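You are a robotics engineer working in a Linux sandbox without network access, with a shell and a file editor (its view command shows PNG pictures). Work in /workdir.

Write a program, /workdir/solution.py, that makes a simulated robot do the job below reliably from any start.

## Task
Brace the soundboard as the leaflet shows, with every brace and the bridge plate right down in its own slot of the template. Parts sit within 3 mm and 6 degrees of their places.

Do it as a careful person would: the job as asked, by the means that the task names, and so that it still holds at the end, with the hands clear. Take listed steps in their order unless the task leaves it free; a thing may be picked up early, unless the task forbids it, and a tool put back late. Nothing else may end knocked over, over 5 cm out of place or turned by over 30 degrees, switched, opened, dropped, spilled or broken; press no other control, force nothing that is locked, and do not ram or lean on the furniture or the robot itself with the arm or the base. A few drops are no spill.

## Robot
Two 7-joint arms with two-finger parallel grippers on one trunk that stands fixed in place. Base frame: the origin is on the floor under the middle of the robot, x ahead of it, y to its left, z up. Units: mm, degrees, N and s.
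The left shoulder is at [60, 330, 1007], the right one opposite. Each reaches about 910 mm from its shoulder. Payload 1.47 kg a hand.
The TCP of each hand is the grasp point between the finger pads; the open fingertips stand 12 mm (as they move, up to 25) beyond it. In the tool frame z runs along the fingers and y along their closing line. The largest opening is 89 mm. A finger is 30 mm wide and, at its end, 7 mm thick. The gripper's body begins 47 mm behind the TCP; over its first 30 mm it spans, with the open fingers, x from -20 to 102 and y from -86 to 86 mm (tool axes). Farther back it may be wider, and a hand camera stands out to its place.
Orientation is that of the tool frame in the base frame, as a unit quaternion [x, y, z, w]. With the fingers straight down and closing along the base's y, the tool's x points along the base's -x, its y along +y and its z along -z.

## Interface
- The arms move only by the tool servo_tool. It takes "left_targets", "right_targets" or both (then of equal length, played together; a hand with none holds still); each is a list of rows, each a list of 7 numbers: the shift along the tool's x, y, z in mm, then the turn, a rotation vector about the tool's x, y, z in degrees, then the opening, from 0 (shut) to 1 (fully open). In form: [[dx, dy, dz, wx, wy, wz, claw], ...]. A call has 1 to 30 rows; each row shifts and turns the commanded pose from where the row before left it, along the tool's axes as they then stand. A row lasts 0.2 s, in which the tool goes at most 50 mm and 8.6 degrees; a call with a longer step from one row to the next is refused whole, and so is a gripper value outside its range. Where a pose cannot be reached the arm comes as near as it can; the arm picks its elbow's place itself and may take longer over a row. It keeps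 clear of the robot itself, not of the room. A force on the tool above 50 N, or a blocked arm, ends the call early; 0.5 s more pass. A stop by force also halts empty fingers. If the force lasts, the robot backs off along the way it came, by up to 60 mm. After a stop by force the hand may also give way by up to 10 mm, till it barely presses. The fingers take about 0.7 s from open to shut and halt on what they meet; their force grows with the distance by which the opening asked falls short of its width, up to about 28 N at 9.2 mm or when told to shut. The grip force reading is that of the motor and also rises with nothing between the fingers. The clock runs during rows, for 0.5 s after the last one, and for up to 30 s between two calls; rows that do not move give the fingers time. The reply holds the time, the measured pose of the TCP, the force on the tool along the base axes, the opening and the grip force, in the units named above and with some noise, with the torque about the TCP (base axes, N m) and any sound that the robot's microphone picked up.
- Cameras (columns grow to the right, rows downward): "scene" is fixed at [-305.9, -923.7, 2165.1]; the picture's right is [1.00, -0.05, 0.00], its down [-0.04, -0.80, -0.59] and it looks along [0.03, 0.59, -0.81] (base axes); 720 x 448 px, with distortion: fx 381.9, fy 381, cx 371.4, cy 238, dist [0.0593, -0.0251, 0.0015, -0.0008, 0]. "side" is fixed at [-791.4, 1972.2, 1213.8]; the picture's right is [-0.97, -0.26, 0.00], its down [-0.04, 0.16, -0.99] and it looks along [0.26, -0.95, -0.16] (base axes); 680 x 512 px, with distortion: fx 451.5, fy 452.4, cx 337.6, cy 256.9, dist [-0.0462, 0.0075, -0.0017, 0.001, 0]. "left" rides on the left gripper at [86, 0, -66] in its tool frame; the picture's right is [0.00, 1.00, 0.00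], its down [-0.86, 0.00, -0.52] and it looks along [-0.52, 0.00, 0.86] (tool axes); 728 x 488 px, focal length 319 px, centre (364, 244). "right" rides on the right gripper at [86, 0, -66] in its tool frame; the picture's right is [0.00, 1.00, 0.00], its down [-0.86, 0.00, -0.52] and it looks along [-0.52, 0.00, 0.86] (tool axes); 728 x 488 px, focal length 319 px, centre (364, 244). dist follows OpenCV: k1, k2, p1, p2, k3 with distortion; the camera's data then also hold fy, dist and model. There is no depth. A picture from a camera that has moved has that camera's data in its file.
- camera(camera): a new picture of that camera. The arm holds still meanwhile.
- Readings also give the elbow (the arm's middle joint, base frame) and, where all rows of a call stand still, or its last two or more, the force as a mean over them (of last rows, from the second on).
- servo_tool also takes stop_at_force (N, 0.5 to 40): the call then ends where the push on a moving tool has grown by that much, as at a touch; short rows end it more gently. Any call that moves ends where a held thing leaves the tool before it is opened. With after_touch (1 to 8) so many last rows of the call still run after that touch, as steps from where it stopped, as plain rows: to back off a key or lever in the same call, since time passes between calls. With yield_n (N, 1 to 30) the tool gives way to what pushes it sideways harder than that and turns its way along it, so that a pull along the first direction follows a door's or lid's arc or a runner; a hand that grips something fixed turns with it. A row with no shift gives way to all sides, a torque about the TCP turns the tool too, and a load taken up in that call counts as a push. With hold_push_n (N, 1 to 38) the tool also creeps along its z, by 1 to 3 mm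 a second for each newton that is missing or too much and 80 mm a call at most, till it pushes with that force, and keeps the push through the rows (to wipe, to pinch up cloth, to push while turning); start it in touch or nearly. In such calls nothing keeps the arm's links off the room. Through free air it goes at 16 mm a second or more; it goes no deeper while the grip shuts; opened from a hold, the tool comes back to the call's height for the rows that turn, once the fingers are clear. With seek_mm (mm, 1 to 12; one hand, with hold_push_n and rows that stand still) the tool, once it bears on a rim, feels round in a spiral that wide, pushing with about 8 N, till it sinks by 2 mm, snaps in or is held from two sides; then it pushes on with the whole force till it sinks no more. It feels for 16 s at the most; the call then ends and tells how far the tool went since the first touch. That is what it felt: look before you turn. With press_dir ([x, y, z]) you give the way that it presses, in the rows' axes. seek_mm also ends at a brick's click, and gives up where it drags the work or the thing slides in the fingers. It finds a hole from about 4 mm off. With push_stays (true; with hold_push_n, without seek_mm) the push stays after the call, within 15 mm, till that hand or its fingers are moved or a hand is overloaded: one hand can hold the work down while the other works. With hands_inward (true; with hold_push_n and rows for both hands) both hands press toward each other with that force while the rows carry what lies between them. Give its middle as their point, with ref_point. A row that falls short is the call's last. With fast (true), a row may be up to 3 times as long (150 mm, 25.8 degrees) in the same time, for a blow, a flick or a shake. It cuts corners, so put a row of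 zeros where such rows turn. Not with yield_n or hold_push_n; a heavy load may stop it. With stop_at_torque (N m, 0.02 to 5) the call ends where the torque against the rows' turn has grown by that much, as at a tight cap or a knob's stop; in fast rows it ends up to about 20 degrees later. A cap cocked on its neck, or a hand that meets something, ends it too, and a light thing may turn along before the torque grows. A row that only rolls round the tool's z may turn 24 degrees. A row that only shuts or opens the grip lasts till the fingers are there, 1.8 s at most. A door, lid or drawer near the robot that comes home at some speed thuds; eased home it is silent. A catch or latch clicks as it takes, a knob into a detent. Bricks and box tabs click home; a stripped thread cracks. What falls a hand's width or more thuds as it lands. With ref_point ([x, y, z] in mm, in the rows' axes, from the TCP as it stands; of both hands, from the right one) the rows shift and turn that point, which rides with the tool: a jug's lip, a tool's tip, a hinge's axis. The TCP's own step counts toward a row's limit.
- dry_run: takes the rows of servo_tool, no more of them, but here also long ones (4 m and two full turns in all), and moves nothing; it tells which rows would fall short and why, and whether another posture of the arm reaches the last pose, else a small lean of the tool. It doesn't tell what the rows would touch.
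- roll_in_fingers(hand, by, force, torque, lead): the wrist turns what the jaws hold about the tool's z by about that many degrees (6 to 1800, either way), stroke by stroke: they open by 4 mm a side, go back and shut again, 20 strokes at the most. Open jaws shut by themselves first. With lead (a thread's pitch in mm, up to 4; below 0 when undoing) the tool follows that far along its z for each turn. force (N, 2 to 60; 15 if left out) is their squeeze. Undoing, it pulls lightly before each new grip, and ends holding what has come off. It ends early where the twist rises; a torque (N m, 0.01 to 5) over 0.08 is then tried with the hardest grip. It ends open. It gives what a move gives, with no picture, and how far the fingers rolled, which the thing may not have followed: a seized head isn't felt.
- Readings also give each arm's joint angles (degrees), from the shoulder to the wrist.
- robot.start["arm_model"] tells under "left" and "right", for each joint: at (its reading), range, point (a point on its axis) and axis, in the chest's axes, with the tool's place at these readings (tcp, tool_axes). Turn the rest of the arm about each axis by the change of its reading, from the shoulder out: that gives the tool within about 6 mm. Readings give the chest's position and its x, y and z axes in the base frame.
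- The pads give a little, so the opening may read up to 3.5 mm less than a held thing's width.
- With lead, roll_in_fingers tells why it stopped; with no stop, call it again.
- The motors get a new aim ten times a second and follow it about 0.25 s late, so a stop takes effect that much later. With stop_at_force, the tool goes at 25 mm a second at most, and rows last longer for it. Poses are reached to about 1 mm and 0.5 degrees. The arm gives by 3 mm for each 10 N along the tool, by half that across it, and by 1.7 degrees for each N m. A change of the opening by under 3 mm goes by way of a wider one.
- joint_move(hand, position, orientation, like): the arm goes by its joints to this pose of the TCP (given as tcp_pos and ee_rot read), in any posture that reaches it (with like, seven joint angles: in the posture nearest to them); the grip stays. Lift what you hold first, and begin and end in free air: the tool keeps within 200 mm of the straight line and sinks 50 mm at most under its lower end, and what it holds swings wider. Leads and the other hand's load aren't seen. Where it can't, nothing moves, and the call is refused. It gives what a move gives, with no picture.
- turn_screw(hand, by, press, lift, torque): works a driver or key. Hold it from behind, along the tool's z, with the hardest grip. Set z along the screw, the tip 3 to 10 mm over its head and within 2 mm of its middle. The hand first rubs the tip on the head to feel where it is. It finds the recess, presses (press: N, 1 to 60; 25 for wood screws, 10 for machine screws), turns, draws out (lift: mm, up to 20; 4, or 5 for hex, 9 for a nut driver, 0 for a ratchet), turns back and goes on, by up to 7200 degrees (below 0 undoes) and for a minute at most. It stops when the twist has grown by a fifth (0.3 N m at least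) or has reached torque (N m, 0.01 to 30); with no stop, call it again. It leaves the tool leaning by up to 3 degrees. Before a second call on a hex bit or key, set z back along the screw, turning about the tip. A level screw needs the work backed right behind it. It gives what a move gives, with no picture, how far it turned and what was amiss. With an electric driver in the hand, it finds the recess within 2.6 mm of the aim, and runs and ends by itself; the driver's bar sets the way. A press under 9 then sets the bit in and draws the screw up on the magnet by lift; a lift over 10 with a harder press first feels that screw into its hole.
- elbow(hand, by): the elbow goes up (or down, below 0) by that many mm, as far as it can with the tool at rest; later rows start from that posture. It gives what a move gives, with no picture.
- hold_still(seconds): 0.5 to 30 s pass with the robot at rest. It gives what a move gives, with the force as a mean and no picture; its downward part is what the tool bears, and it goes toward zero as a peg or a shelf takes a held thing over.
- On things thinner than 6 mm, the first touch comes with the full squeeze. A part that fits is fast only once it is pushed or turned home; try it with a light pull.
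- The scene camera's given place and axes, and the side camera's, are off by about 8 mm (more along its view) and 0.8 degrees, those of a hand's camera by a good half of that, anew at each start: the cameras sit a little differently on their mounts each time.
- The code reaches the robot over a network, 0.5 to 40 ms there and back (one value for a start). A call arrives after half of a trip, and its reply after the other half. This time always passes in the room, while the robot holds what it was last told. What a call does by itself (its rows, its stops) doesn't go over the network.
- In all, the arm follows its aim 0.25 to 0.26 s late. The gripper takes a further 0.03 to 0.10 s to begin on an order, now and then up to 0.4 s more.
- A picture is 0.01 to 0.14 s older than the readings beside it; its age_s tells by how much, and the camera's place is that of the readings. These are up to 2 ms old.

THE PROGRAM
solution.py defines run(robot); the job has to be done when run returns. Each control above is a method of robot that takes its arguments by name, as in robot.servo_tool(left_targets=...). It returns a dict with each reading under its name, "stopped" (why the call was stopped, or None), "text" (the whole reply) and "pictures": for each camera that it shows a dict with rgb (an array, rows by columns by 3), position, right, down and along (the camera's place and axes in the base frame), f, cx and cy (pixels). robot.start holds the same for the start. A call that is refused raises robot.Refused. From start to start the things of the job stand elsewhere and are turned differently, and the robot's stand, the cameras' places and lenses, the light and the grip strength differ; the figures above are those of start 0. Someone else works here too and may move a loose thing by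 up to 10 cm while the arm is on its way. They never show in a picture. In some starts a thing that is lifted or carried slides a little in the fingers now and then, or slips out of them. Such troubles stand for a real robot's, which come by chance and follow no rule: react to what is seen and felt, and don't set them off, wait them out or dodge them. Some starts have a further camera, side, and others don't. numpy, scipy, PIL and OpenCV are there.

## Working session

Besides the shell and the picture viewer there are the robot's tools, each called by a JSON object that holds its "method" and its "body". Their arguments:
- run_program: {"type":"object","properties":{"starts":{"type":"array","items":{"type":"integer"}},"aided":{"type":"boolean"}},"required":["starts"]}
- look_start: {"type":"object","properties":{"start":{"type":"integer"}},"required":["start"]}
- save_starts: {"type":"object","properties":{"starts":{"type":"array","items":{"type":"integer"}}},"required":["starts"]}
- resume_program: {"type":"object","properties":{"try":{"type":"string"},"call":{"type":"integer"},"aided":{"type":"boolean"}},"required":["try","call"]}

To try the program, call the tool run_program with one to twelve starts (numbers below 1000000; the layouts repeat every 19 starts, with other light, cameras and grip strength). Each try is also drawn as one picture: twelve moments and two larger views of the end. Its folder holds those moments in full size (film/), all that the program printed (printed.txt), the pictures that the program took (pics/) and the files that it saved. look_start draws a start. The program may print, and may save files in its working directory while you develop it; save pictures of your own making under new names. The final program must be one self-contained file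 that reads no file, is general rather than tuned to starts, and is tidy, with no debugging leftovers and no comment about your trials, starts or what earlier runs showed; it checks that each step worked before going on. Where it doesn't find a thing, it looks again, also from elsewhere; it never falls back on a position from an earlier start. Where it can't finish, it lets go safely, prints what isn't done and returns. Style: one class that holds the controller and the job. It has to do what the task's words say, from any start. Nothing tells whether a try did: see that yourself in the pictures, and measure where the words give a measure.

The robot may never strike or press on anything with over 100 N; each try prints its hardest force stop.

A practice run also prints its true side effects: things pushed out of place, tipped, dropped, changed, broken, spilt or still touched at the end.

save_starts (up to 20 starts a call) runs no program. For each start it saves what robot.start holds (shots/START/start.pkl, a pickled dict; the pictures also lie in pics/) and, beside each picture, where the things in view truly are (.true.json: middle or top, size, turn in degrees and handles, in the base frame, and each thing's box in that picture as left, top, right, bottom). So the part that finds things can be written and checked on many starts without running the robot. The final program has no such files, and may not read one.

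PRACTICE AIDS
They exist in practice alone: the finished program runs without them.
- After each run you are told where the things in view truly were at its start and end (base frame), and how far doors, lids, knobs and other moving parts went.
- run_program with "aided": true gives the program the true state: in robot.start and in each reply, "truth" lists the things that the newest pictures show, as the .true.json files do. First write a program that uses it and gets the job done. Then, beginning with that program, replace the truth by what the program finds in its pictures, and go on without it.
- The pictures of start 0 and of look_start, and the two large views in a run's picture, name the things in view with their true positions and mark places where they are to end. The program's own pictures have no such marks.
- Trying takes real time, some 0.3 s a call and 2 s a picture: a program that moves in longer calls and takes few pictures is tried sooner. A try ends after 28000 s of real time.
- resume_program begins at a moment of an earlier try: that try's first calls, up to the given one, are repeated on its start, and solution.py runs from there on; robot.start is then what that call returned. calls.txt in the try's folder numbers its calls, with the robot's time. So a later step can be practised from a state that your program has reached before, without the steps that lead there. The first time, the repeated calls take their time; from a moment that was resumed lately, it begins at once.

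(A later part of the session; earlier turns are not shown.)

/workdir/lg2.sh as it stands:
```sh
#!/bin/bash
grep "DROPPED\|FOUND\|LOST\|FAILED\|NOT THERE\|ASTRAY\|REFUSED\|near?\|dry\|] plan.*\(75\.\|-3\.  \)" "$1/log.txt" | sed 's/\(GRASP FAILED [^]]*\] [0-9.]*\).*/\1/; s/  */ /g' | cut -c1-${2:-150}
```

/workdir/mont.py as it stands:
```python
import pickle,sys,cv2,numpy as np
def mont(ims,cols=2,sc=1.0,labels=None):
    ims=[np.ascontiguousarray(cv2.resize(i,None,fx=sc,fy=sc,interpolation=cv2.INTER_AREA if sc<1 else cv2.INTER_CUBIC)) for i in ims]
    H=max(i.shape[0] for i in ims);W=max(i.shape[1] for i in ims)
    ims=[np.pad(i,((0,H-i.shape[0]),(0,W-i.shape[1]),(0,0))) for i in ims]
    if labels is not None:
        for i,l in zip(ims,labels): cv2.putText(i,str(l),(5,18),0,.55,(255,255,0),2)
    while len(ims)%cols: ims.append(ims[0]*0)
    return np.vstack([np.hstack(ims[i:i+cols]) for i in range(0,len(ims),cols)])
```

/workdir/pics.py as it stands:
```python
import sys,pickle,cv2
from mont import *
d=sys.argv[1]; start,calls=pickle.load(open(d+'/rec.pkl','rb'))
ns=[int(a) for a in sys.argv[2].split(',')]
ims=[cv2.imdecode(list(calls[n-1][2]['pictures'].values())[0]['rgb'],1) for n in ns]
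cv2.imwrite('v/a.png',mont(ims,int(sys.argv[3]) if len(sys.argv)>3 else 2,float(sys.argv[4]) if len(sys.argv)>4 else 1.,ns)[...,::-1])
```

{"method": "run_program", "body": {"starts": [14,1007,1009,1016,1001,1011,1017,1019], "aided": true}}

```text
start 14: the program ran to its end; ended at 1328 s after 709 calls; force stops 0; side effects: none; picture: runs/012_start14/film.png
truly, at the start (base frame, mm): notched brace middle [683.0, 233.0, 748.0], turned 0.0 degrees; bridging brace middle [670.0, -377.0, 748.0], turned 2.0 degrees; wide brace middle [624.0, 319.0, 748.0], turned 8.0 degrees; long tone bar middle [548.0, 468.0, 748.0], turned -35.0 degrees; short tone bar middle [539.0, 371.0, 748.0], turned -179.0 degrees; finger brace middle [534.0, -407.0, 748.0], turned -1.0 degrees; stub brace middle [634.0, -431.0, 748.0], turned 5.0 degrees; stub brace middle [732.0, -425.0, 748.0], turned -17.0 degrees; finger brace middle [475.0, -488.0, 748.0], turned -86.0 degrees; stub brace middle [557.0, -464.0, 748.0], turned 6.0 degrees; stub brace middle [709.0, -472.0, 748.0], turned -25.0 degrees; bridge plate middle [609.0, -533.0, 755.0], turned -81.0 degrees
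truly, at the end (base frame, mm): notched brace middle [644.0, -53.0, 769.0], turned -45.0 degrees; bridging brace middle [696.0, -54.0, 769.0], turned -135.0 degrees; wide brace middle [670.0, -243.0, 769.0], turned 0.0 degrees; long tone bar middle [663.0, 68.0, 769.0], turned -21.0 degrees; short tone bar middle [713.0, 99.0, 769.0], turned -22.0 degrees; finger brace middle [761.0, -58.0, 769.0], turned -25.0 degrees; stub brace middle [606.0, -199.0, 769.0], turned -90.0 degrees; stub brace middle [734.0, -199.0, 769.0], turned 90.0 degrees; finger brace middle [580.0, -58.0, 769.0], turned -155.0 degrees; stub brace middle [544.0, -7.0, 769.0], turned 25.0 degrees; stub brace middle [796.0, -7.0, 769.0], turned -25.0 degrees; bridge plate middle [670.0, -17.0, 762.0], turned -90.0 degrees; plate rest middle [609.0, -533.0, 747.0], turned -81.0 degrees
All the parts are down in their slots.
cpu 226.942701601 calls 709

start 1007: the program ran to its end; ended at 1224 s after 652 calls; force stops 0; side effects: none; picture: runs/012_start1007/film.png
truly, at the start (base frame, mm): notched brace middle [626.0, 371.0, 748.0], turned -2.0 degrees; bridging brace middle [628.0, -217.0, 748.0], turned -1.0 degrees; wide brace middle [578.0, 431.0, 748.0], turned -1.0 degrees; long tone bar middle [590.0, 474.0, 748.0], turned 0.0 degrees; short tone bar middle [503.0, 595.0, 748.0], turned -82.0 degrees; finger brace middle [550.0, -277.0, 748.0], turned -64.0 degrees; stub brace middle [614.0, -262.0, 748.0], turned -6.0 degrees; stub brace middle [700.0, -265.0, 748.0], turned 10.0 degrees; finger brace middle [499.0, -376.0, 748.0], turned -3.0 degrees; stub brace middle [643.0, -349.0, 748.0], turned -16.0 degrees; stub brace middle [772.0, -291.0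, 748.0], turned 10.0 degrees; bridge plate middle [661.0, -415.0, 755.0], turned -98.0 degrees
truly, at the end (base frame, mm): notched brace middle [644.0, 96.0, 769.0], turned -45.0 degrees; bridging brace middle [696.0, 96.0, 769.0], turned -135.0 degrees; wide brace middle [670.0, -93.0, 769.0], turned 0.0 degrees; long tone bar middle [662.0, 218.0, 769.0], turned -22.0 degrees; short tone bar middle [714.0, 249.0, 769.0], turned -21.0 degrees; finger brace middle [760.0, 92.0, 769.0], turned -25.0 degrees; stub brace middle [754.0, 51.0, 774.0], turned -23.0 degrees; stub brace middle [545.0, 143.0, 769.0], turned 25.0 degrees; finger brace middle [580.0, 92.0, 769.0], turned 25.0 degrees; stub brace middle [796.0, 143.0, 769.0], turned -25.0 degrees; stub brace middle [734.0, -49.0, 769.0], turned 90.0 degrees; bridge plate middle [670.0, 133.0, 762.0], turned -90.0 degrees; plate rest middle [661.0, -415.0, 747.0], turned -98.0 degrees; clamp bar middle [820.0, -740.0, 748.0], turned -90.0 degrees
Stopped: no stub brace was found
Not set: stub brace
cpu 233.074117457 calls 652

start 1009: the program ran to its end; ended at 1471 s after 759 calls; force stops 0; side effects: none; picture: runs/012_start1009/film.png
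truly, at the start (base frame, mm): notched brace middle [639.0, 282.0, 748.0], turned -2.0 degrees; bridging brace middle [638.0, -308.0, 748.0], turned 3.0 degrees; wide brace middle [626.0, 320.0, 748.0], turned 2.0 degrees; long tone bar middle [590.0, 361.0, 748.0], turned -4.0 degrees; short tone bar middle [546.0, 473.0, 748.0], turned -179.0 degrees; finger brace middle [491.0, -375.0, 748.0], turned 3.0 degrees; stub brace middle [595.0, -375.0, 748.0], turned 6.0 degrees; stub brace middle [696.0, -366.0, 748.0], turned 20.0 degrees; finger brace middle [476.0, -455.0, 748.0], turned 101.0 degrees; stub brace middle [583.0, -446.0, 748.0], turned -19.0 degrees; stub brace middle [790.0, -433.0, 748.0], turned -14.0 degrees; bridge plate middle [699.0, -490.0, 755.0], turned -98.0 degrees
truly, at the end (base frame, mm): notched brace middle [644.0, -4.0, 769.0], turned -45.0 degrees; bridging brace middle [697.0, -4.0, 769.0], turned -135.0 degrees; wide brace middle [670.0, -193.0, 769.0], turned 0.0 degrees; long tone bar middle [662.0, 118.0, 769.0], turned 159.0 degrees; short tone bar middle [713.0, 150.0, 769.0], turned 159.0 degrees; finger brace middle [579.0, -9.0, 769.0], turned -155.0 degrees; stub brace middle [734.0, -149.0, 769.0], turned 90.0 degrees; stub brace middle [544.0, 42.0, 769.0], turned 25.0 degrees; finger brace middle [761.0, -8.0, 769.0], turned 155.0 degrees; stub brace middle [796.0, 43.0, 769.0], turned 155.0 degrees; stub brace middle [606.0, -149.0, 769.0], turned -90.0 degrees; bridge plate middle [670.0, 33.0, 762.0], turned -90.0 degrees; plate rest middle [699.0, -490.0, 747.0], turned -98.0 degrees
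All the parts are down in their slots.
cpu 372.076908131 calls 758

start 1016: the program ran to its end; ended at 891 s after 372 calls; force stops 0; side effects: none; picture: runs/012_start1016/film.png
truly, at the start (base frame, mm): notched brace middle [674.0, 331.0, 748.0], turned 5.0 degrees; bridging brace middle [730.0, -253.0, 748.0], turned 0.0 degrees; wide brace middle [569.0, 397.0, 748.0], turned -1.0 degrees; long tone bar middle [670.0, 433.0, 748.0], turned 180.0 degrees; short tone bar middle [614.0, 510.0, 748.0], turned -147.0 degrees; finger brace middle [503.0, -314.0, 748.0], turned 15.0 degrees; stub brace middle [629.0, -285.0, 748.0], turned 11.0 degrees; stub brace middle [734.0, -310.0, 748.0], turned 15.0 degrees; finger brace middle [525.0, -409.0, 748.0], turned 121.0 degrees; stub brace middle [598.0, -378.0, 748.0], turned 21.0 degrees; stub brace middle [696.0, -379.0, 748.0], turned -5.0 degrees; bridge plate middle [677.0, -458.0, 755.0], turned -63.0 degrees
truly, at the end (base frame, mm): notched brace middle [672.0, 303.0, 748.0], turned 1.0 degrees; bridging brace middle [730.0, -253.0, 748.0], turned 0.0 degrees; wide brace middle [569.0, 397.0, 748.0], turned -1.0 degrees; long tone bar middle [670.0, 433.0, 748.0], turned 180.0 degrees; short tone bar middle [614.0, 510.0, 748.0], turned -147.0 degrees; finger brace middle [503.0, -314.0, 748.0], turned 15.0 degrees; stub brace middle [629.0, -285.0, 748.0], turned 11.0 degrees; stub brace middle [734.0, -310.0, 748.0], turned 15.0 degrees; finger brace middle [525.0, -409.0, 748.0], turned 121.0 degrees; stub brace middle [598.0, -378.0, 748.0], turned 21.0 degrees; stub brace middle [696.0, -379.0, 748.0], turned -5.0 degrees; bridge plate middle [677.0, -458.0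, 755.0], turned -63.0 degrees; plate rest middle [677.0, -458.0, 747.0], turned -63.0 degrees
Stopped: the notched brace could not be set
Not set: notched brace, bridging brace, bridge plate, long tone bar, short tone bar, finger brace, finger brace, wide brace, stub brace, stub brace, stub brace, stub brace
cpu 434.695349751 calls 372

start 1001: the program ran to its end; ended at 1519 s after 735 calls; force stops 0; side effects: none; picture: runs/012_start1001/film.png
truly, at the start (base frame, mm): notched brace middle [424.0, 217.0, 748.0], turned 1.0 degrees; bridging brace middle [467.0, -377.0, 748.0], turned 3.0 degrees; wide brace middle [445.0, 260.0, 748.0], turned -4.0 degrees; long tone bar middle [390.0, 471.0, 748.0], turned 17.0 degrees; short tone bar middle [494.0, 350.0, 748.0], turned 159.0 degrees; finger brace middle [286.0, -422.0, 748.0], turned 11.0 degrees; stub brace middle [367.0, -431.0, 748.0], turned 0.0 degrees; stub brace middle [545.0, -442.0, 748.0], turned 2.0 degrees; finger brace middle [296.0, -523.0, 748.0], turned 18.0 degrees; stub brace middle [440.0, -424.0, 748.0], turned -30.0 degrees; stub brace middle [450.0, -460.0, 748.0], turned 0.0 degrees; bridge plate middle [459.0, -537.0, 755.0], turned -52.0 degrees; plate rest middle [459.0, -537.0, 747.0], turned -52.0 degrees; leaflet middle [776.0, 24.0, 873.0], turned -89.0 degrees
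truly, at the end (base frame, mm): notched brace middle [394.0, -54.0, 769.0], turned -45.0 degrees; bridging brace middle [446.0, -54.0, 769.0], turned -135.0 degrees; wide brace middle [420.0, -243.0, 769.0], turned 0.0 degrees; long tone bar middle [413.0, 68.0, 769.0], turned -21.0 degrees; short tone bar middle [464.0, 99.0, 769.0], turned 158.0 degrees; finger brace middle [511.0, -58.0, 769.0], turned -25.0 degrees; stub brace middle [356.0, -199.0, 769.0], turned 90.0 degrees; stub brace middle [294.0, -8.0, 769.0], turned 25.0 degrees; finger brace middle [329.0, -59.0, 769.0], turned -155.0 degrees; stub brace middle [545.0, -7.0, 769.0], turned -25.0 degrees; stub brace middle [484.0, -199.0, 769.0], turned 90.0 degrees; bridge plate middle [421.0, -17.0, 762.0], turned -90.0 degrees; plate rest middle [459.0, -537.0, 747.0], turned -52.0 degrees; clamp bar middle [570.0, -890.0, 748.0], turned -90.0 degrees; clamp bar middle [570.0, -945.0, 748.0], turned -90.0 degrees
All the parts are down in their slots.
cpu 347.069715454 calls 735

start 1011: the program ran to its end; ended at 2619 s after 1356 calls; force stops 0; side effects: none; picture: runs/012_start1011/film.png
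truly, at the start (base frame, mm): notched brace middle [577.0, 288.0, 748.0], turned -178.0 degrees; bridging brace middle [677.0, -323.0, 748.0], turned 2.0 degrees; wide brace middle [536.0, 323.0, 748.0], turned -2.0 degrees; long tone bar middle [605.0, 501.0, 748.0], turned 174.0 degrees; short tone bar middle [507.0, 402.0, 748.0], turned 169.0 degrees; finger brace middle [450.0, -367.0, 748.0], turned 6.0 degrees; stub brace middle [534.0, -358.0, 748.0], turned 3.0 degrees; stub brace middle [614.0, -378.0, 748.0], turned -14.0 degrees; finger brace middle [479.0, -422.0, 748.0], turned -6.0 degrees; stub brace middle [656.0, -448.0, 748.0], turned 1.0 degrees; stub brace middle [761.0, -402.0, 748.0], turned -22.0 degrees; bridge plate middle [625.0, -531.0, 755.0], turned -54.0 degrees
truly, at the end (base frame, mm): notched brace middle [594.0, -4.0, 769.0], turned -45.0 degrees; bridging brace middle [646.0, -4.0, 769.0], turned -135.0 degrees; wide brace middle [620.0, -193.0, 769.0], turned -180.0 degrees; long tone bar middle [613.0, 118.0, 769.0], turned -22.0 degrees; short tone bar middle [663.0, 149.0, 769.0], turned 159.0 degrees; finger brace middle [711.0, -9.0, 769.0], turned 155.0 degrees; stub brace middle [494.0, 42.0, 769.0], turned -155.0 degrees; stub brace middle [746.0, 43.0, 769.0], turned -25.0 degrees; finger brace middle [530.0, -8.0, 769.0], turned 24.0 degrees; stub brace middle [684.0, -149.0, 769.0], turned -90.0 degrees; stub brace middle [764.0, -95.0, 762.0], turned -56.0 degrees; bridge plate middle [619.0, 33.0, 762.0], turned -90.0 degrees; plate rest middle [625.0, -531.0, 747.0], turned -54.0 degrees; clamp bar middle [770.0, -840.0, 748.0], turned -90.0 degrees
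Stopped: the stub brace could not be set
Not set: stub brace
cpu 563.250864028 calls 1356

start 1017: the program ran to its end; ended at 737 s after 427 calls; force stops 0; side effects: none; picture: runs/012_start1017/film.png
truly, at the start (base frame, mm): notched brace middle [731.0, 264.0, 748.0], turned -2.0 degrees; bridging brace middle [637.0, -377.0, 748.0], turned 3.0 degrees; wide brace middle [597.0, 349.0, 748.0], turned 175.0 degrees; long tone bar middle [573.0, 211.0, 748.0], turned 1.0 degrees; short tone bar middle [587.0, 480.0, 748.0], turned -43.0 degrees; finger brace middle [509.0, -419.0, 748.0], turned 8.0 degrees; stub brace middle [604.0, -422.0, 748.0], turned 8.0 degrees; stub brace middle [786.0, -430.0, 748.0], turned 5.0 degrees; finger brace middle [496.0, -455.0, 748.0], turned 9.0 degrees; stub brace middle [635.0, -457.0, 748.0], turned 7.0 degrees; stub brace middle [704.0, -475.0, 748.0], turned 1.0 degrees; bridge plate middle [610.0, -526.0, 755.0], turned -94.0 degrees
truly, at the end (base frame, mm): notched brace middle [644.0, -54.0, 769.0], turned -45.0 degrees; bridging brace middle [697.0, -54.0, 769.0], turned -135.0 degrees; wide brace middle [597.0, 349.0, 748.0], turned 175.0 degrees; long tone bar middle [573.0, 210.0, 748.0], turned 0.0 degrees; short tone bar middle [587.0, 480.0, 748.0], turned -43.0 degrees; finger brace middle [509.0, -419.0, 748.0], turned 8.0 degrees; stub brace middle [604.0, -422.0, 748.0], turned 8.0 degrees; stub brace middle [786.0, -430.0, 748.0], turned 5.0 degrees; finger brace middle [496.0, -455.0, 748.0], turned 9.0 degrees; stub brace middle [635.0, -457.0, 748.0], turned 7.0 degrees; stub brace middle [704.0, -475.0, 748.0], turned 1.0 degrees; bridge plate middle [636.0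, -354.0, 741.0], turned -91.0 degrees; plate rest middle [610.0, -526.0, 747.0], turned -94.0 degrees
Stopped: the bridge plate could not be set
Not set: bridge plate, long tone bar, short tone bar, finger brace, finger brace, wide brace, stub brace, stub brace, stub brace, stub brace
cpu 133.683753327 calls 427

start 1019: the program ran to its end; ended at 650 s after 387 calls; force stops 0; side effects: none; picture: runs/012_start1019/film.png
truly, at the start (base frame, mm): notched brace middle [743.0, 167.0, 748.0], turned 1.0 degrees; bridging brace middle [657.0, -402.0, 748.0], turned 0.0 degrees; wide brace middle [590.0, 217.0, 748.0], turned -1.0 degrees; long tone bar middle [720.0, 274.0, 748.0], turned 3.0 degrees; short tone bar middle [590.0, 364.0, 748.0], turned 152.0 degrees; finger brace middle [516.0, -453.0, 748.0], turned -9.0 degrees; stub brace middle [617.0, -478.0, 748.0], turned 5.0 degrees; stub brace middle [831.0, -475.0, 748.0], turned 25.0 degrees; finger brace middle [595.0, -561.0, 748.0], turned 13.0 degrees; stub brace middle [694.0, -472.0, 748.0], turned 17.0 degrees; stub brace middle [764.0, -476.0, 748.0], turned -20.0 degrees; bridge plate middle [745.0, -588.0, 755.0], turned -102.0 degrees
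truly, at the end (base frame, mm): notched brace middle [644.0, -104.0, 769.0], turned -45.0 degrees; bridging brace middle [696.0, -103.0, 769.0], turned -135.0 degrees; wide brace middle [590.0, 217.0, 748.0], turned -1.0 degrees; long tone bar middle [720.0, 274.0, 748.0], turned 3.0 degrees; short tone bar middle [590.0, 364.0, 748.0], turned 152.0 degrees; finger brace middle [516.0, -453.0, 748.0], turned -9.0 degrees; stub brace middle [617.0, -478.0, 748.0], turned 5.0 degrees; stub brace middle [831.0, -475.0, 748.0], turned 25.0 degrees; finger brace middle [595.0, -561.0, 748.0], turned 13.0 degrees; stub brace middle [703.0, -479.0, 744.0], turned -10.0 degrees; stub brace middle [764.0, -484.0, 748.0], turned -1.0 degrees; bridge plate middle [719.0, -453.0, 741.0], turned -101.0 degrees; plate rest middle [745.0, -587.0, 747.0], turned -102.0 degrees
Stopped: the bridge plate could not be set
Not set: bridge plate, long tone bar, short tone bar, finger brace, finger brace, wide brace, stub brace, stub brace, stub brace, stub brace
cpu 109.08425918 calls 387
```

```bash
cd /workdir && for s in 1016 1017 1019; do echo "=== $s"; ./lg2.sh runs/012_start$s 150 | head -32; done
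```

```text
=== 1016
[75] DROPPED notched brace roll 0 [ 2.8 290.2 52.21 1.59 0. -0.14]
[75] LOST [ 2.8 290.2 52.21]
[87] NOT FOUND notched brace [ 2.8 290.2 52.21]
[120] GRASP FAILED [ 0.59 1.12 -12.28 -0.14 0.12 -0.16] 18.90
[133] FOUND notched brace [ 1.72 283.18 -20.3 0.82 0.07 -0.9 ] centre [ 1.73 283.31 -11.95] 0.98 945 [124, 127, 130, 133]
[140] GRASP FAILED [ 0.45 0.66 -11.46 -0.03 0.07 -0.05] 19.20
[153] FOUND notched brace [ 1.89 283.48 -20.87 0.87 0.03 -0.79] centre [ 1.89 283.6 -12.52] 0.96 933 [144, 147, 150, 153]
[160] GRASP FAILED [ 0.93 0.28 -11.86 -0.37 0.15 0.21] 18.40
[173] FOUND notched brace [ 1.72 283.37 -20.75 0.89 0.04 -0.83] centre [ 1.72 283.5 -12.4 ] 0.96 933 [164, 167, 170, 173]
[192] GRASP FAILED [ 0.35 0.61 -11.9 0.2 -0.07 -0.14] 19.00
[205] FOUND notched brace [ 1.68 283.03 -20.92 0.85 0.08 -0.94] centre [ 1.69 283.16 -12.57] 0.96 930 [196, 199, 202, 205]
[213] GRASP FAILED [ -0.12 -1.15 -11.15 -0.14 0.2 0.19] 18.30
[226] FOUND notched brace [ 1.42 283.32 -20.9 0.84 -0.03 -0.48] centre [ 1.42 283.39 -12.56] 0.96 929 [217, 220, 223, 226]
[233] GRASP FAILED [ 0.45 -0.29 -12.11 -0.14 -0.26 -0.05] 19.00
[246] FOUND notched brace [ 2.03 283.07 -20.54 0.82 0.1 -0.63] centre [ 2.04 283.16 -12.19] 0.96 930 [237, 240, 243, 246]
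[253] GRASP FAILED [ 4.01 0.44 -11. -0.14 -0.06 -0.11] 19.10
[266] FOUND notched brace [ 1.72 283.43 -20.45 0.84 0.05 -0.52] centre [ 1.72 283.5 -12.1 ] 0.98 944 [257, 260, 263, 266]
[285] GRASP FAILED [ -0.97 0.25 -11.36 -0.14 0.06 -0.06] 19.00
[298] FOUND notched brace [ 1.49 283.17 -20.97 0.85 -0.05 -0.4 ] centre [ 1.48 283.23 -12.62] 0.93 903 [289, 292, 295, 298]
[306] GRASP FAILED [ 1.64 -0.3 -11.98 -0.08 -0.08 0.08] 18.60
[319] FOUND notched brace [ 1.7 283.11 -20.87 0.85 -0.09 -1.51] centre [ 1.69 283.33 -12.53] 0.96 926 [310, 313, 316, 319]
[326] GRASP FAILED [ 3.78 0.74 -11.15 -0.02 -0.03 -0.19] 18.30
[339] FOUND notched brace [ 1.98 283.18 -20.05 0.86 -0.02 -0.56] centre [ 1.98 283.26 -11.7 ] 0.98 947 [330, 333, 336, 339]
[346] GRASP FAILED [ 3.69 0.42 -10.38 -0.28 -0.07 0.01] 19.10
[359] FOUND notched brace [ 2.01 283.36 -20.69 0.84 0.08 -0.49] centre [ 2.02 283.43 -12.34] 0.97 936 [350, 353, 356, 359]
=== 1017
[74] DROPPED notched brace roll -35 [ 18.12 325.97 55.07 -2.7 0.02 -34.43]
[74] LOST [ 18.12 325.97 55.07]
[86] FOUND notched brace [ 15.31 313.24 -15.42 -2.86 -0.03 94.92] centre [ 14.89 304.93 -16.13] 0.92 828 [77, 80, 83, 86]
[86] plan notched brace left cost 2.74 from [ 15.31 313.27 -16.13 -2.86 -0.03 90. ] to [-150.13 80.54 75. -25. 0. 45. ] grip [21. 21.5 8.35 0. 0. 90. 
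[86] plan notched brace right cost 2.72 from [-150.13 80.54 75. -25. 0. 45. ] to [-26.15 26.15 0. -45. 0. 0. ] grip [-21. 0. 30.92 0. 0. 180. ]
[149] DROPPED bridge plate roll 0 [ -33.73 -236.29 47.3 -2.33 -0.01 -0.35]
[149] LOST [ -33.73 -236.29 47.3 ]
[161] FOUND bridge plate [ -33.51 -249.77 -2.54 -2.52 1.45 12.7 ] centre [ -33.49 -250.1 -1.08] 0.94 387 [152, 155, 158, 161]
[170] GRASP FAILED [ 0.07 -0.37 -4.29 -0.22 0.18 0.21] 49.40
[183] FOUND bridge plate [ -34.18 -274.53 -20. -0.92 0.47 4.84] centre [ -34.17 -274.66 -18.5 ] 0.93 383 [174, 177, 180, 183]
[190] GRASP FAILED [ -0.26 -2.13 -16.55 0.2 0.12 -0.23] 49.60
[203] FOUND bridge plate [ -33.67 -274.81 -20.11 -0.68 0.37 2.51] centre [ -33.66 -274.87 -18.61] 0.89 367 [194, 197, 200, 203]
[210] GRASP FAILED [ 6.29 -0.73 -18.82 0.08 -0.11 0.02] 49.60
[223] FOUND bridge plate [ -33.96 -274.73 -20.55 -0.81 0.29 1.38] centre [ -33.95 -274.77 -19.05] 0.90 369 [214, 217, 220, 223]
[243] GRASP FAILED [ -0.01 0.11 -19.17 0.56 0.19 -0.08] 49.80
[256] FOUND bridge plate [ -33.94 -274.59 -20.54 -0.63 0.57 1.79] centre [ -33.93 -274.63 -19.05] 0.90 369 [247, 250, 253, 256]
[264] GRASP FAILED [ 12.79 -0.39 -18.08 0.44 0.14 -0.11] 50.30
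[278] FOUND bridge plate [ -33.84 -274.55 -20.32 -0.73 0.24 2.5 ] centre [ -33.84 -274.61 -18.82] 0.91 375 [268, 271, 274, 278]
[285] GRASP FAILED [ 6.35 -1.1 -18.8 0.23 -0.03 -0.25] 50.10
[298] FOUND bridge plate [ -33.84 -274.59 -20.37 -0.75 0.3 1.66] centre [ -33.83 -274.63 -18.87] 0.88 364 [289, 292, 295, 298]
[305] GRASP FAILED [ -0.75 0.28 -18.59 -0.39 -0.09 -0.39] 49.80
[319] FOUND bridge plate [ -33.84 -274.64 -20.2 -0.79 0.67 1.49] centre [ -33.82 -274.68 -18.7 ] 0.88 363 [310, 313, 316, 319]
[338] GRASP FAILED [ -1.16 0.12 -18.81 0.56 0.23 -0.31] 49.60
[351] FOUND bridge plate [ -33.96 -274.61 -20.48 -0.76 0.77 1.9 ] centre [ -33.94 -274.66 -18.98] 0.91 375 [342, 345, 348, 351]
[359] GRASP FAILED [ 12.32 -1.08 -18.65 0.24 0.12 0.09] 49.50
[373] FOUND bridge plate [ -33.96 -274.83 -20.66 -0.71 0.55 2.02] centre [ -33.94 -274.88 -19.16] 0.89 368 [363, 366, 369, 373]
[380] GRASP FAILED [ -6.82 0.58 -19.33 -0.47 0.05 -0.1 ] 49.90
[394] FOUND bridge plate [ -33.89 -274.78 -20.07 -0.75 0.49 2.32] centre [ -33.88 -274.84 -18.57] 0.91 373 [385, 388, 391, 394]
[401] GRASP FAILED [ 6.36 -1.29 -18.73 0.01 -0.1 0.12] 49.60
[414] FOUND bridge plate [ -33.61 -274.77 -20.32 -0.62 0.69 2.54] centre [ -33.6 -274.84 -18.82] 0.90 370 [405, 408, 411, 414]
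=== 1019
[114] DROPPED bridge plate roll 0 [ 55.12 -308.95 49.66 -8.2 -0.09 -0.02]
[114] LOST [ 55.12 -308.95 49.66]
[126] FOUND bridge plate [ 53.02 -309.17 -20.29 -8.81 -0.33 0.16] centre [ 53.01 -309.17 -18.79] 0.99 407 [117, 120, 123, 126]
[133] GRASP FAILED [ 2.85 1.6 -16.24 -1. 0.43 0.53] 49.90
[146] FOUND bridge plate [ 53.49 -309.01 -20.88 -8.57 0.35 -0.09] centre [ 53.5 -309.01 -19.38] 0.99 408 [137, 140, 143, 146]
[153] GRASP FAILED [ 7.29 2.37 -14.64 -0.85 0.3 0.17] 50.00
[166] FOUND bridge plate [ 53.2 -309.14 -20.82 -8.69 -0.35 0.36] centre [ 53.19 -309.15 -19.32] 0.94 387 [157, 160, 163, 166]
[173] GRASP FAILED [ 2.76 3.26 -10.38 -0.96 0.51 0.43] 49.90
[186] FOUND bridge plate [ 52.77 -305.5 -20.95 -9.85 -0.21 -0.31] centre [ 52.77 -305.49 -19.45] 0.96 395 [177, 180, 183, 186]
[205] GRASP FAILED [ 9.31 3.92 -8.4 -0.87 0.81 -0.16] 50.00
[218] FOUND bridge plate [ 52.77 -305.53 -20.28 -9.75 0.03 0.15] centre [ 52.77 -305.53 -18.78] 0.99 409 [209, 212, 215, 218]
[225] ASTRAY [ 5.25 3.24 -7.95 -0.83 0.8 0.07] [] [-12.0, 42.5, 3.0, 96.3, -6.8, 22.6, 5.9]
[225] GRASP FAILED [ 5.25 3.24 -7.95 -0.83 0.8 0.07] 51.40
[226] ASTRAY [-6.41 -3.65 7.94 0.7 -0.83 -0.17] [] [-13.3, 41.3, 4.9, 96.6, -5.7, 25.1, 4.4]
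[238] FOUND bridge plate [ 52.78 -304.72 -21.16 -9.79 -0.05 0.1 ] centre [ 52.78 -304.72 -19.66] 0.98 405 [229, 232, 235, 238]
[245] ASTRAY [-2.61 -4.92 -7.33 0.61 -0.46 0.13] [] [4.1, 55.8, -21.2, 69.3, 20.1, 58.0, 171.0]
[245] GRASP FAILED [-2.61 -4.92 -7.33 0.61 -0.46 0.13] 51.60
[246] ASTRAY [ 2.48 4.41 8.88 -0.56 0.57 0.02] [] [4.4, 54.7, -20.8, 69.6, 20.4, 59.8, 171.0]
[259] FOUND bridge plate [ 53.33 -298.57 -20.55 -12.09 0.13 0.3 ] centre [ 53.33 -298.58 -19.05] 0.99 406 [250, 253, 256, 259]
[266] ASTRAY [ 2.03 3.19 -8.14 -0.61 0.28 0.01] [] [-11.8, 53.6, 4.9, 69.8, -5.1, 56.6, 6.2]
[266] GRASP FAILED [ 2.03 3.19 -8.14 -0.61 0.28 0.01] 51.10
[267] ASTRAY [-1.66 -2.06 6.9 0.4 -0.06 0.01] [] [-12.1, 52.2, 5.5, 70.7, -4.3, 57.4, 5.9]
[279] FOUND bridge plate [ 53.2 -297.6 -21.21 -12.66 -0.01 0.29] centre [ 53.2 -297.61 -19.71] 0.98 404 [270, 273, 276, 279]
[298] GRASP FAILED [ 9.19 3.43 -9.57 -0.53 0.9 -0.21] 49.90
[311] FOUND bridge plate [ 53.21 -297.34 -21.22 -12.81 0.14 0.19] centre [ 53.21 -297.34 -19.72] 0.98 404 [302, 305, 308, 311]
[318] ASTRAY [-6.7 -2.74 -7.95 0.77 -0.51 0.17] [] [13.4, 46.3, -24.7, 94.4, 30.9, 26.8, 165.9]
[318] GRASP FAILED [-6.7 -2.74 -7.95 0.77 -0.51 0.17] 51.50
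[319] ASTRAY [ 5.25 3.11 9.65 -0.65 0.36 0.14] [] [13.1, 44.9, -24.0, 95.2, 31.4, 28.0, 165.0]
[332] FOUND bridge plate [ 53.19 -297.01 -20.5 -12.85 0.03 0.38] centre [ 53.19 -297.02 -19. ] 0.98 402 [323, 326, 329, 332]
[341] GRASP FAILED [ 3.88 -2.28 -5.88 0.31 0.83 -0.25] 49.90
[354] FOUND bridge plate [ 49.89 -324.51 -20.85 -10.94 0.14 -0.34] centre [ 49.9 -324.5 -19.35] 0.99 408 [345, 348, 351, 354]
[361] ASTRAY [ 1.64 2.84 -7.9 -0.63 0.57 0.19] [] [-10.3, 53.6, -0.5, 69.9, -0.7, 56.2, 1.0]
```

```bash
cd /workdir && for s in 1007 1011; do echo "=== $s"; ./lg2.sh runs/012_start$s 135 | tail -42; done
```

```text
=== 1007
[97] DROPPED bridging brace roll 0 [ -27.59 -218.7 50.31 -30.11 -0.1 -0.12]
[97] LOST [ -27.59 -218.7 50.31]
[109] FOUND bridging brace [ -26.87 -219.55 4.52 -30.07 -0.13 0.49] centre [ -26.92 -219.6 12.87] 0.91 878 [100, 103, 106, 109]
[207] DROPPED finger brace roll 35 [ -94.86 -317.89 56.25 -49.48 -3.99 31.62]
[207] LOST [ -94.86 -317.89 56.25]
[221] FOUND finger brace [ -89.01 -332.51 -17.02 41.93 0.2 -90.46] centre [ -94.36 -326.56 -17.09] 0.99 218 [212, 215, 218, 221]
[221] plan finger brace right cost 4.13 from [ -89.01 -332.51 -17.09 41.93 0.2 -90. ] to [-149.89 -71.27 75. 25. 0. -45. ] grip [-33. -
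[221] plan finger brace left cost 8.62 from [-149.89 -71.27 75. 25. 0. -45. ] to [ 90.6 21.47 0. 155.17 0. 0. ] grip [ 22.55 -0. 33.45 
[291] DROPPED wide brace roll 0 [-15.27 -79.35 52.93 179.94 0. -0.07]
[291] LOST [-15.27 -79.35 52.93]
[304] FOUND wide brace [-17.57 -78. 16.1 -0.38 0. 0.22] centre [-17.57 -78.04 24.1 ] 0.97 624 [295, 298, 301, 304]
[335] DROPPED stub brace roll 0 [ 80.69 -23.36 53.12 -20.19 0.02 -0.22]
[335] LOST [ 80.69 -23.36 53.12]
[347] NOT FOUND stub brace [ 80.69 -23.36 53.12]
[373] plan stub brace right cost 0.39 from [ -28.36 -419. -21. -15.7 0. 0. ] to [-162. -35. -3. -55. 0. 0.] grip [ 0. 0. 30.87 0. 0. 18
[386] plan stub brace left cost 8.06 from [-162. -35. -3. -55. 0. 0.] to [125.68 72.52 0. -24.83 0. 0. ] grip [ -2.26 0. 34.3 0. -18. 1
[487] NOT FOUND stub brace (-80, 0)
[499] NOT FOUND stub brace (80, 0)
[512] NOT FOUND stub brace (-80, -330)
[524] NOT FOUND stub brace (80, -330)
[537] NOT FOUND stub brace (-80, 350)
[549] NOT FOUND stub brace (80, 350)
[562] NOT FOUND stub brace (-80, -170)
[574] NOT FOUND stub brace (80, -170)
[588] NOT FOUND stub brace (-80, 170)
[600] NOT FOUND stub brace (80, 170)
[614] NOT FOUND stub brace (-80, -470)
[626] NOT FOUND stub brace (80, -470)
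[639] NOT FOUND stub brace (-80, 490)
[651] NOT FOUND stub brace (80, 490)
=== 1011
[496] GRASP FAILED [-0.1 4.74 -4.79 -0.38 0.11 -0.26] 26.50
[510] FOUND stub brace [ -87.99 -230.39 2.72 163.72 0.61 -99.8 ] centre [ -90.18 -237.96 1.36] 0.97 156 [500, 503, 506, 510]
[535] plan stub brace right cost 33.91 from [ -87.94 -230.28 1.36 163.72 0.61 -90. ] to [-99.88 31.1 75. 25. 0. -45. ] grip [ 21. -21.9
[535] plan stub brace left cost 2.52 from [-99.88 31.1 75. 25. 0. -45. ] to [-125.68 72.52 0. 24.83 0. 0. ] grip [-21. -0. 30.87 180. 0
[543] GRASP FAILED [ 0.65 3.3 -5.41 -0.37 -0.29 -0.38] 26.40
[556] FOUND stub brace [ -87.97 -230.55 2.77 163.57 0.49 -100.23] centre [ -90.19 -238.11 1.35] 0.97 156 [547, 550, 553, 556]
[556] plan stub brace right cost 37.36 from [ -87.93 -230.43 1.35 163.57 0.49 -90. ] to [-99.88 31.1 75. -25. 0. -45. ] grip [-23.32 -2
[556] plan stub brace left cost 8.62 from [-99.88 31.1 75. -25. 0. -45. ] to [-125.68 72.52 0. -155.17 0. 0. ] grip [ 19.45 0. 33.45 0.
[564] GRASP FAILED [ 0.21 0.66 -1.18 0.22 -0.17 0.2 ] 25.80
[578] FOUND stub brace [ -98.36 -238.5 0.36 167.09 0.14 -88.33] centre [-100.15 -246.3 0.59] 0.87 139 [568, 571, 574, 578]
[578] plan stub brace right cost 38.46 from [ -98.36 -238.5 0.59 167.09 0.14 -90. ] to [-99.88 31.1 75. -25. 0. -45. ] grip [ 21.81 -23
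[578] plan stub brace left cost 3.02 from [-99.88 31.1 75. -25. 0. -45. ] to [-125.68 72.52 0. 24.83 0. 0. ] grip [-21. 0. 30.87 0. 0. 
[622] DROPPED stub brace roll -35 [ 55.29 -332.85 55.76 30.97 -0.02 -34.62]
[622] LOST [ 55.29 -332.85 55.76]
[634] FOUND stub brace [ 82.46 -404.34 -17.26 133.58 0.8 91.23] centre [ 88.26 -398.83 -17.43] 0.88 156 [625, 628, 631, 634]
[634] plan stub brace right cost 2.73 from [ 82.47 -404.35 -17.43 133.58 0.8 90. ] to [-99.88 31.1 75. 155. 0. 45. ] grip [ 21. 21.99 8
[634] plan stub brace left cost 3.17 from [-99.88 31.1 75. 155. 0. 45. ] to [-175. -100. -3. 90. 0. 0.] grip [-21. -0. 30.87 180. 0. 18
[656] plan stub brace right cost 0.00 from [-175. -100. -3. 90. 0. 0.] to [ 64.05 -119.1 0. 90. 0. 0. ] grip [ 0. 0. 30.87 0. 0. 180. ]
[715] NOT FOUND stub brace (-80, 0)
[727] FOUND stub brace [137.2 -69.23 0.31 124.05 0.02 91.38] centre [143.82 -64.75 0.12] 0.98 157 [718, 721, 724, 727]
[765] NOT FOUND stub brace (-80, 0)
[777] FOUND stub brace [137.32 -69.48 -0.02 124.04 0.19 91.92] centre [143.95 -65. -0.29] 0.99 159 [768, 771, 774, 777]
[816] NOT FOUND stub brace (-80, 0)
[828] FOUND stub brace [137.41 -69.47 -0.38 124.34 -0.2 91.99] centre [144.01 -64.96 -0.66] 0.96 154 [819, 822, 825, 828]
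[866] NOT FOUND stub brace (-80, 0)
[878] FOUND stub brace [137.3 -69.38 -0.02 124.19 -0.28 91.35] centre [143.92 -64.88 -0.21] 0.95 152 [869, 872, 875, 878]
[941] NOT FOUND stub brace (-80, 0)
[953] FOUND stub brace [137.02 -69.09 0.71 123.83 0.33 92.04] centre [143.66 -64.64 0.42] 1.00 160 [944, 947, 950, 953]
[991] NOT FOUND stub brace (-80, 0)
[1003] FOUND stub brace [137.33 -69.45 -0.28 123.83 0.19 91.85] centre [143.97 -65. -0.54] 0.99 159 [994, 997, 1000, 1003]
[1042] NOT FOUND stub brace (-80, 0)
[1054] FOUND stub brace [137.13 -69.45 0.1 124.03 -0.07 91.74] centre [143.76 -64.97 -0.14] 0.99 159 [1045, 1048, 1051, 1054]
[1093] NOT FOUND stub brace (-80, 0)
[1105] FOUND stub brace [137.16 -69.43 0.26 124.3 -0.07 91.85] centre [143.77 -64.92 0. ] 0.98 157 [1096, 1099, 1102, 1105]
[1167] NOT FOUND stub brace (-80, 0)
[1179] FOUND stub brace [137.03 -69.16 0.83 123.94 0.58 91.74] centre [143.67 -64.7 0.59] 1.00 160 [1170, 1173, 1176, 1179]
[1218] NOT FOUND stub brace (-80, 0)
[1230] FOUND stub brace [137.21 -69.51 -0.05 123.84 0.4 90.92] centre [143.86 -65.06 -0.18] 0.97 156 [1221, 1224, 1227, 1230]
[1268] NOT FOUND stub brace (-80, 0)
[1280] FOUND stub brace [137.01 -69.37 0.74 123.95 0.53 91.97] centre [143.64 -64.9 0.46] 0.99 158 [1271, 1274, 1277, 1280]
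[1318] NOT FOUND stub brace (-80, 0)
[1330] FOUND stub brace [137.08 -69.44 0.55 123.86 0.74 92.61] centre [143.72 -65. 0.18] 0.99 159 [1321, 1324, 1327, 1330]
```

```bash
cd /workdir && grep "DROPPED" runs/012_start1011/log.txt | cut -c1-120; ./lg2.sh runs/012_start1011 135 | sed -n 1,22p | grep -v DROPPED; sed -n '/^\[335\] LOST/,/^\[347\] NOT/p' runs/012_start1007/log.txt | grep -v "] move" | cut -c1-180 | awk '/match/||/truth/||$(NF-2)>0.6'; python3 pics.py runs/012_start1007 338,341,344,347 2 1.0
```

```text
[74] DROPPED notched brace roll 0 [ -39.33  267.9    50.4  -155.04    0.     -0.03]
[174] DROPPED long tone bar roll 0 [-12.47 471.04  52.71 171.17  -0.09   0.14]
[345] DROPPED stub brace roll 0 [131.16 -76.23  48.78 -23.93   0.15   0.15]
[435] DROPPED stub brace roll 0 [ -94.21 -221.09   49.01 -170.81   -0.01    0.24]
[622] DROPPED stub brace roll -35 [  55.29 -332.85   55.76   30.97   -0.02  -34.62]
[74] LOST [-39.33 267.9 50.4 ]
[86] FOUND notched brace [ -49.64 291.58 -2.85 -159.7 -3.95 99.37] centre [-52.58 299.28 -4.21] 0.97 870 [77, 80, 83, 86]
[86] plan notched brace left cost 4.27 from [ -49.69 291.44 -4.21 -159.7 -3.95 90. ] to [-99.88 31.1 75. 25. 0. 45. ] grip [ -21. 21.5 
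[86] plan notched brace right cost 3.22 from [-99.88 31.1 75. 25. 0. 45. ] to [-26.15 26.15 0. -45. 0. 0. ] grip [ 21. 0. 30.92 0. 0. 1
[174] LOST [-12.47 471.04 52.71]
[186] FOUND long tone bar [-10.75 469.84 -16.79 171. 0.03 90. ] centre [ -9.5 477.74 -16.79] 0.97 550 [177, 180, 183, 186]
[186] plan long tone bar left cost 3.98 from [-10.75 469.84 -16.79 171. 0.03 90. ] to [-99.88 31.1 75. 25. 0. 45. ] grip [ 21. 21.99 8.
[186] plan long tone bar right cost 8.26 from [-99.88 31.1 75. 25. 0. 45. ] to [ -7.36 147.59 0. -21.45 0. 0. ] grip [-45.79 0. 32.3 0.
[270] near? [ 3.2 -0.53 2.1 -0. -3.63 -0.52] 0.99 100
[345] LOST [131.16 -76.23 48.78]
[357] FOUND stub brace [130.56 -67.17 1.72 128.37 -2.59 94.54] centre [136.79 -62.19 1.09] 0.99 159 [348, 351, 354, 357]
[357] plan stub brace right cost 44.43 from [130.52 -67.16 1.09 128.37 -2.59 90. ] to [-99.88 31.1 75. 155. 0. 45. ] grip [ 23.96 25.93
[357] plan stub brace left cost 11.87 from [-99.88 31.1 75. 155. 0. 45. ] to [125.68 72.52 0. 155.17 0. 0. ] grip [-18.74 -0. 34.3 180.
[365] GRASP FAILED [ 1.14 0.41 -5.44 0.14 0.04 0.16] 26.20
[378] FOUND stub brace [137.48 -69.09 0.03 123.99 0.01 91.14] centre [144.12 -64.61 -0.13] 1.00 160 [369, 372, 375, 378]
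[435] LOST [ -94.21 -221.09 49.01]
[448] FOUND stub brace [ -88.07 -230.59 2.98 163.5 0.52 -100.34] centre [ -90.3 -238.14 1.55] 0.96 153 [438, 441, 444, 448]
[448] plan stub brace right cost 19.39 from [ -88.03 -230.47 1.55 163.5 0.52 -90. ] to [-99.88 31.1 75. -25. 0. -45. ] grip [-21. -21.9
[335] LOST [ 80.69 -23.36  53.12]
[347] match 0.82 102 150 52
[347]    guess 0 [108.24  99.78  11.99  52.     8.45   0.  ] [100.66 103.61   9.28  47.89   6.98  19.39] 0.90 54 True
[347]    guess 0 [108.24  99.78  16.99  52.     8.45   0.  ] [105.89 109.42   8.05  47.4    6.12  19.  ] 0.92 55 True
[347]    guess 2 [109.69 101.64  27.81  52.     8.45 180.  ] [ 107.71  103.08   24.64   47.26    5.28 -167.29] 0.84 64 True
[347]    guess 2 [109.69 101.64  32.81  52.     8.45 180.  ] [ 117.21  113.12   23.76   47.76    6.67 -167.87] 0.88 58 True
[347]    guess 3 [115.63  96.25  23.86  52.     8.45 -90.  ] [ 113.2   100.57   26.03   38.71  -14.69 -137.99] 0.73 55 False
[347] match 0.69 14 31 178
[347]    guess 1 [ -66.79 -144.35   30.06  178.     -2.83   90.  ] [ -69.77 -154.52   23.95  173.76   -5.27   79.96] 0.79 58 False
[347]    guess 1 [ -66.79 -144.35   35.06  178.     -2.83   90.  ] [ -80.22 -166.65   13.66  174.98   -4.36   81.5 ] 0.79 59 True
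[347]    guess 3 [ -66.23 -128.36   30.06  178.     -2.83  -90.  ] [ -71.88 -142.84   23.34  168.41  -10.04  -99.22] 0.83 62 False
[347]    guess 3 [ -66.23 -128.36   35.06  178.     -2.83  -90.  ] [ -72.06 -143.03   23.17  168.53   -9.95  -99.22] 0.83 62 False
[347] match 0.66 149 33 88
[347] match 0.63 12 21 6
[347]    guess 1 [ -70.93 -148.39   17.82    6.     -3.1    90.  ] [ -76.98 -151.53   15.56   -2.16    1.76   98.73] 0.76 58 True
[347]    guess 1 [ -70.93 -148.39   22.82    6.     -3.1    90.  ] [ -77.58 -147.8    18.94   -5.64    4.9    99.39] 0.80 64 False
[347]    guess 3 [ -69.26 -164.3    17.82    6.     -3.1   -90.  ] [ -76.21 -165.99   14.19   -5.07    4.5   -81.21] 0.77 56 True
[347]    guess 3 [ -69.26 -164.3    22.82    6.     -3.1   -90.  ] [ -71.83 -162.87   16.83   -3.64    3.21  -80.54] 0.76 55 False
[347] match 0.61 152 101 92
[347] match 0.60 75 156 160
[347]    guess 0 [ 56.34 113.4    5.66 160.     2.47   0.  ] [ 61.72 123.72  -3.92 158.99  -0.21  -0.98] 0.75 60 True
[347]    guess 0 [ 56.34 113.4   10.66 160.     2.47   0.  ] [ 58.57 125.5   -4.11 162.58  -4.08  -2.27] 0.69 54 True
[347]    guess 1 [ 53.12 106.06  17.65 160.     2.47  90.  ] [ 56.14 109.08  23.56 159.47  -1.15 125.7 ] 0.84 16 False
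[347]    guess 1 [ 53.12 106.06  22.65 160.     2.47  90.  ] [ 56.15 107.43  23.69 158.66  -0.32 121.15] 0.84 16 False
[347]    guess 2 [ 55.69 113.64  21.65 160.     2.47 180.  ] [ 54.07 126.71  11.66 157.55   1.28 178.52] 0.89 59 True
[347]    guess 2 [ 55.69 113.64  26.65 160.     2.47 180.  ] [ 55.34 126.3   11.59 156.85   1.99 178.83] 0.91 62 True
[347]    guess 3 [ 58.59 121.09  17.65 160.     2.47 -90.  ] [ 57.11 127.83   8.36 158.14   0.28 -67.34] 0.70 49 True
[347]    guess 3 [ 58.59 121.09  22.65 160.     2.47 -90.  ] [ 57.11 127.81   8.38 158.18   0.23 -67.34] 0.70 49 True
[347]    truth stub brace [ 84.06 -18.63  12.89] -23.00 0 [766.0, 782.0]
[347]    truth stub brace [  30.87 -334.8   -12.7 ] 10.00 0 [740.0, 756.0]
[347]    truth stub brace [ -25.92 -418.95  -12.61] -16.00 0 [740.0, 756.0]
[347]    truth stub brace [ 102.94 -360.62  -12.64] 10.00 0 [740.0, 756.0]
[347] NOT FOUND stub brace [ 80.69 -23.36  53.12]
```

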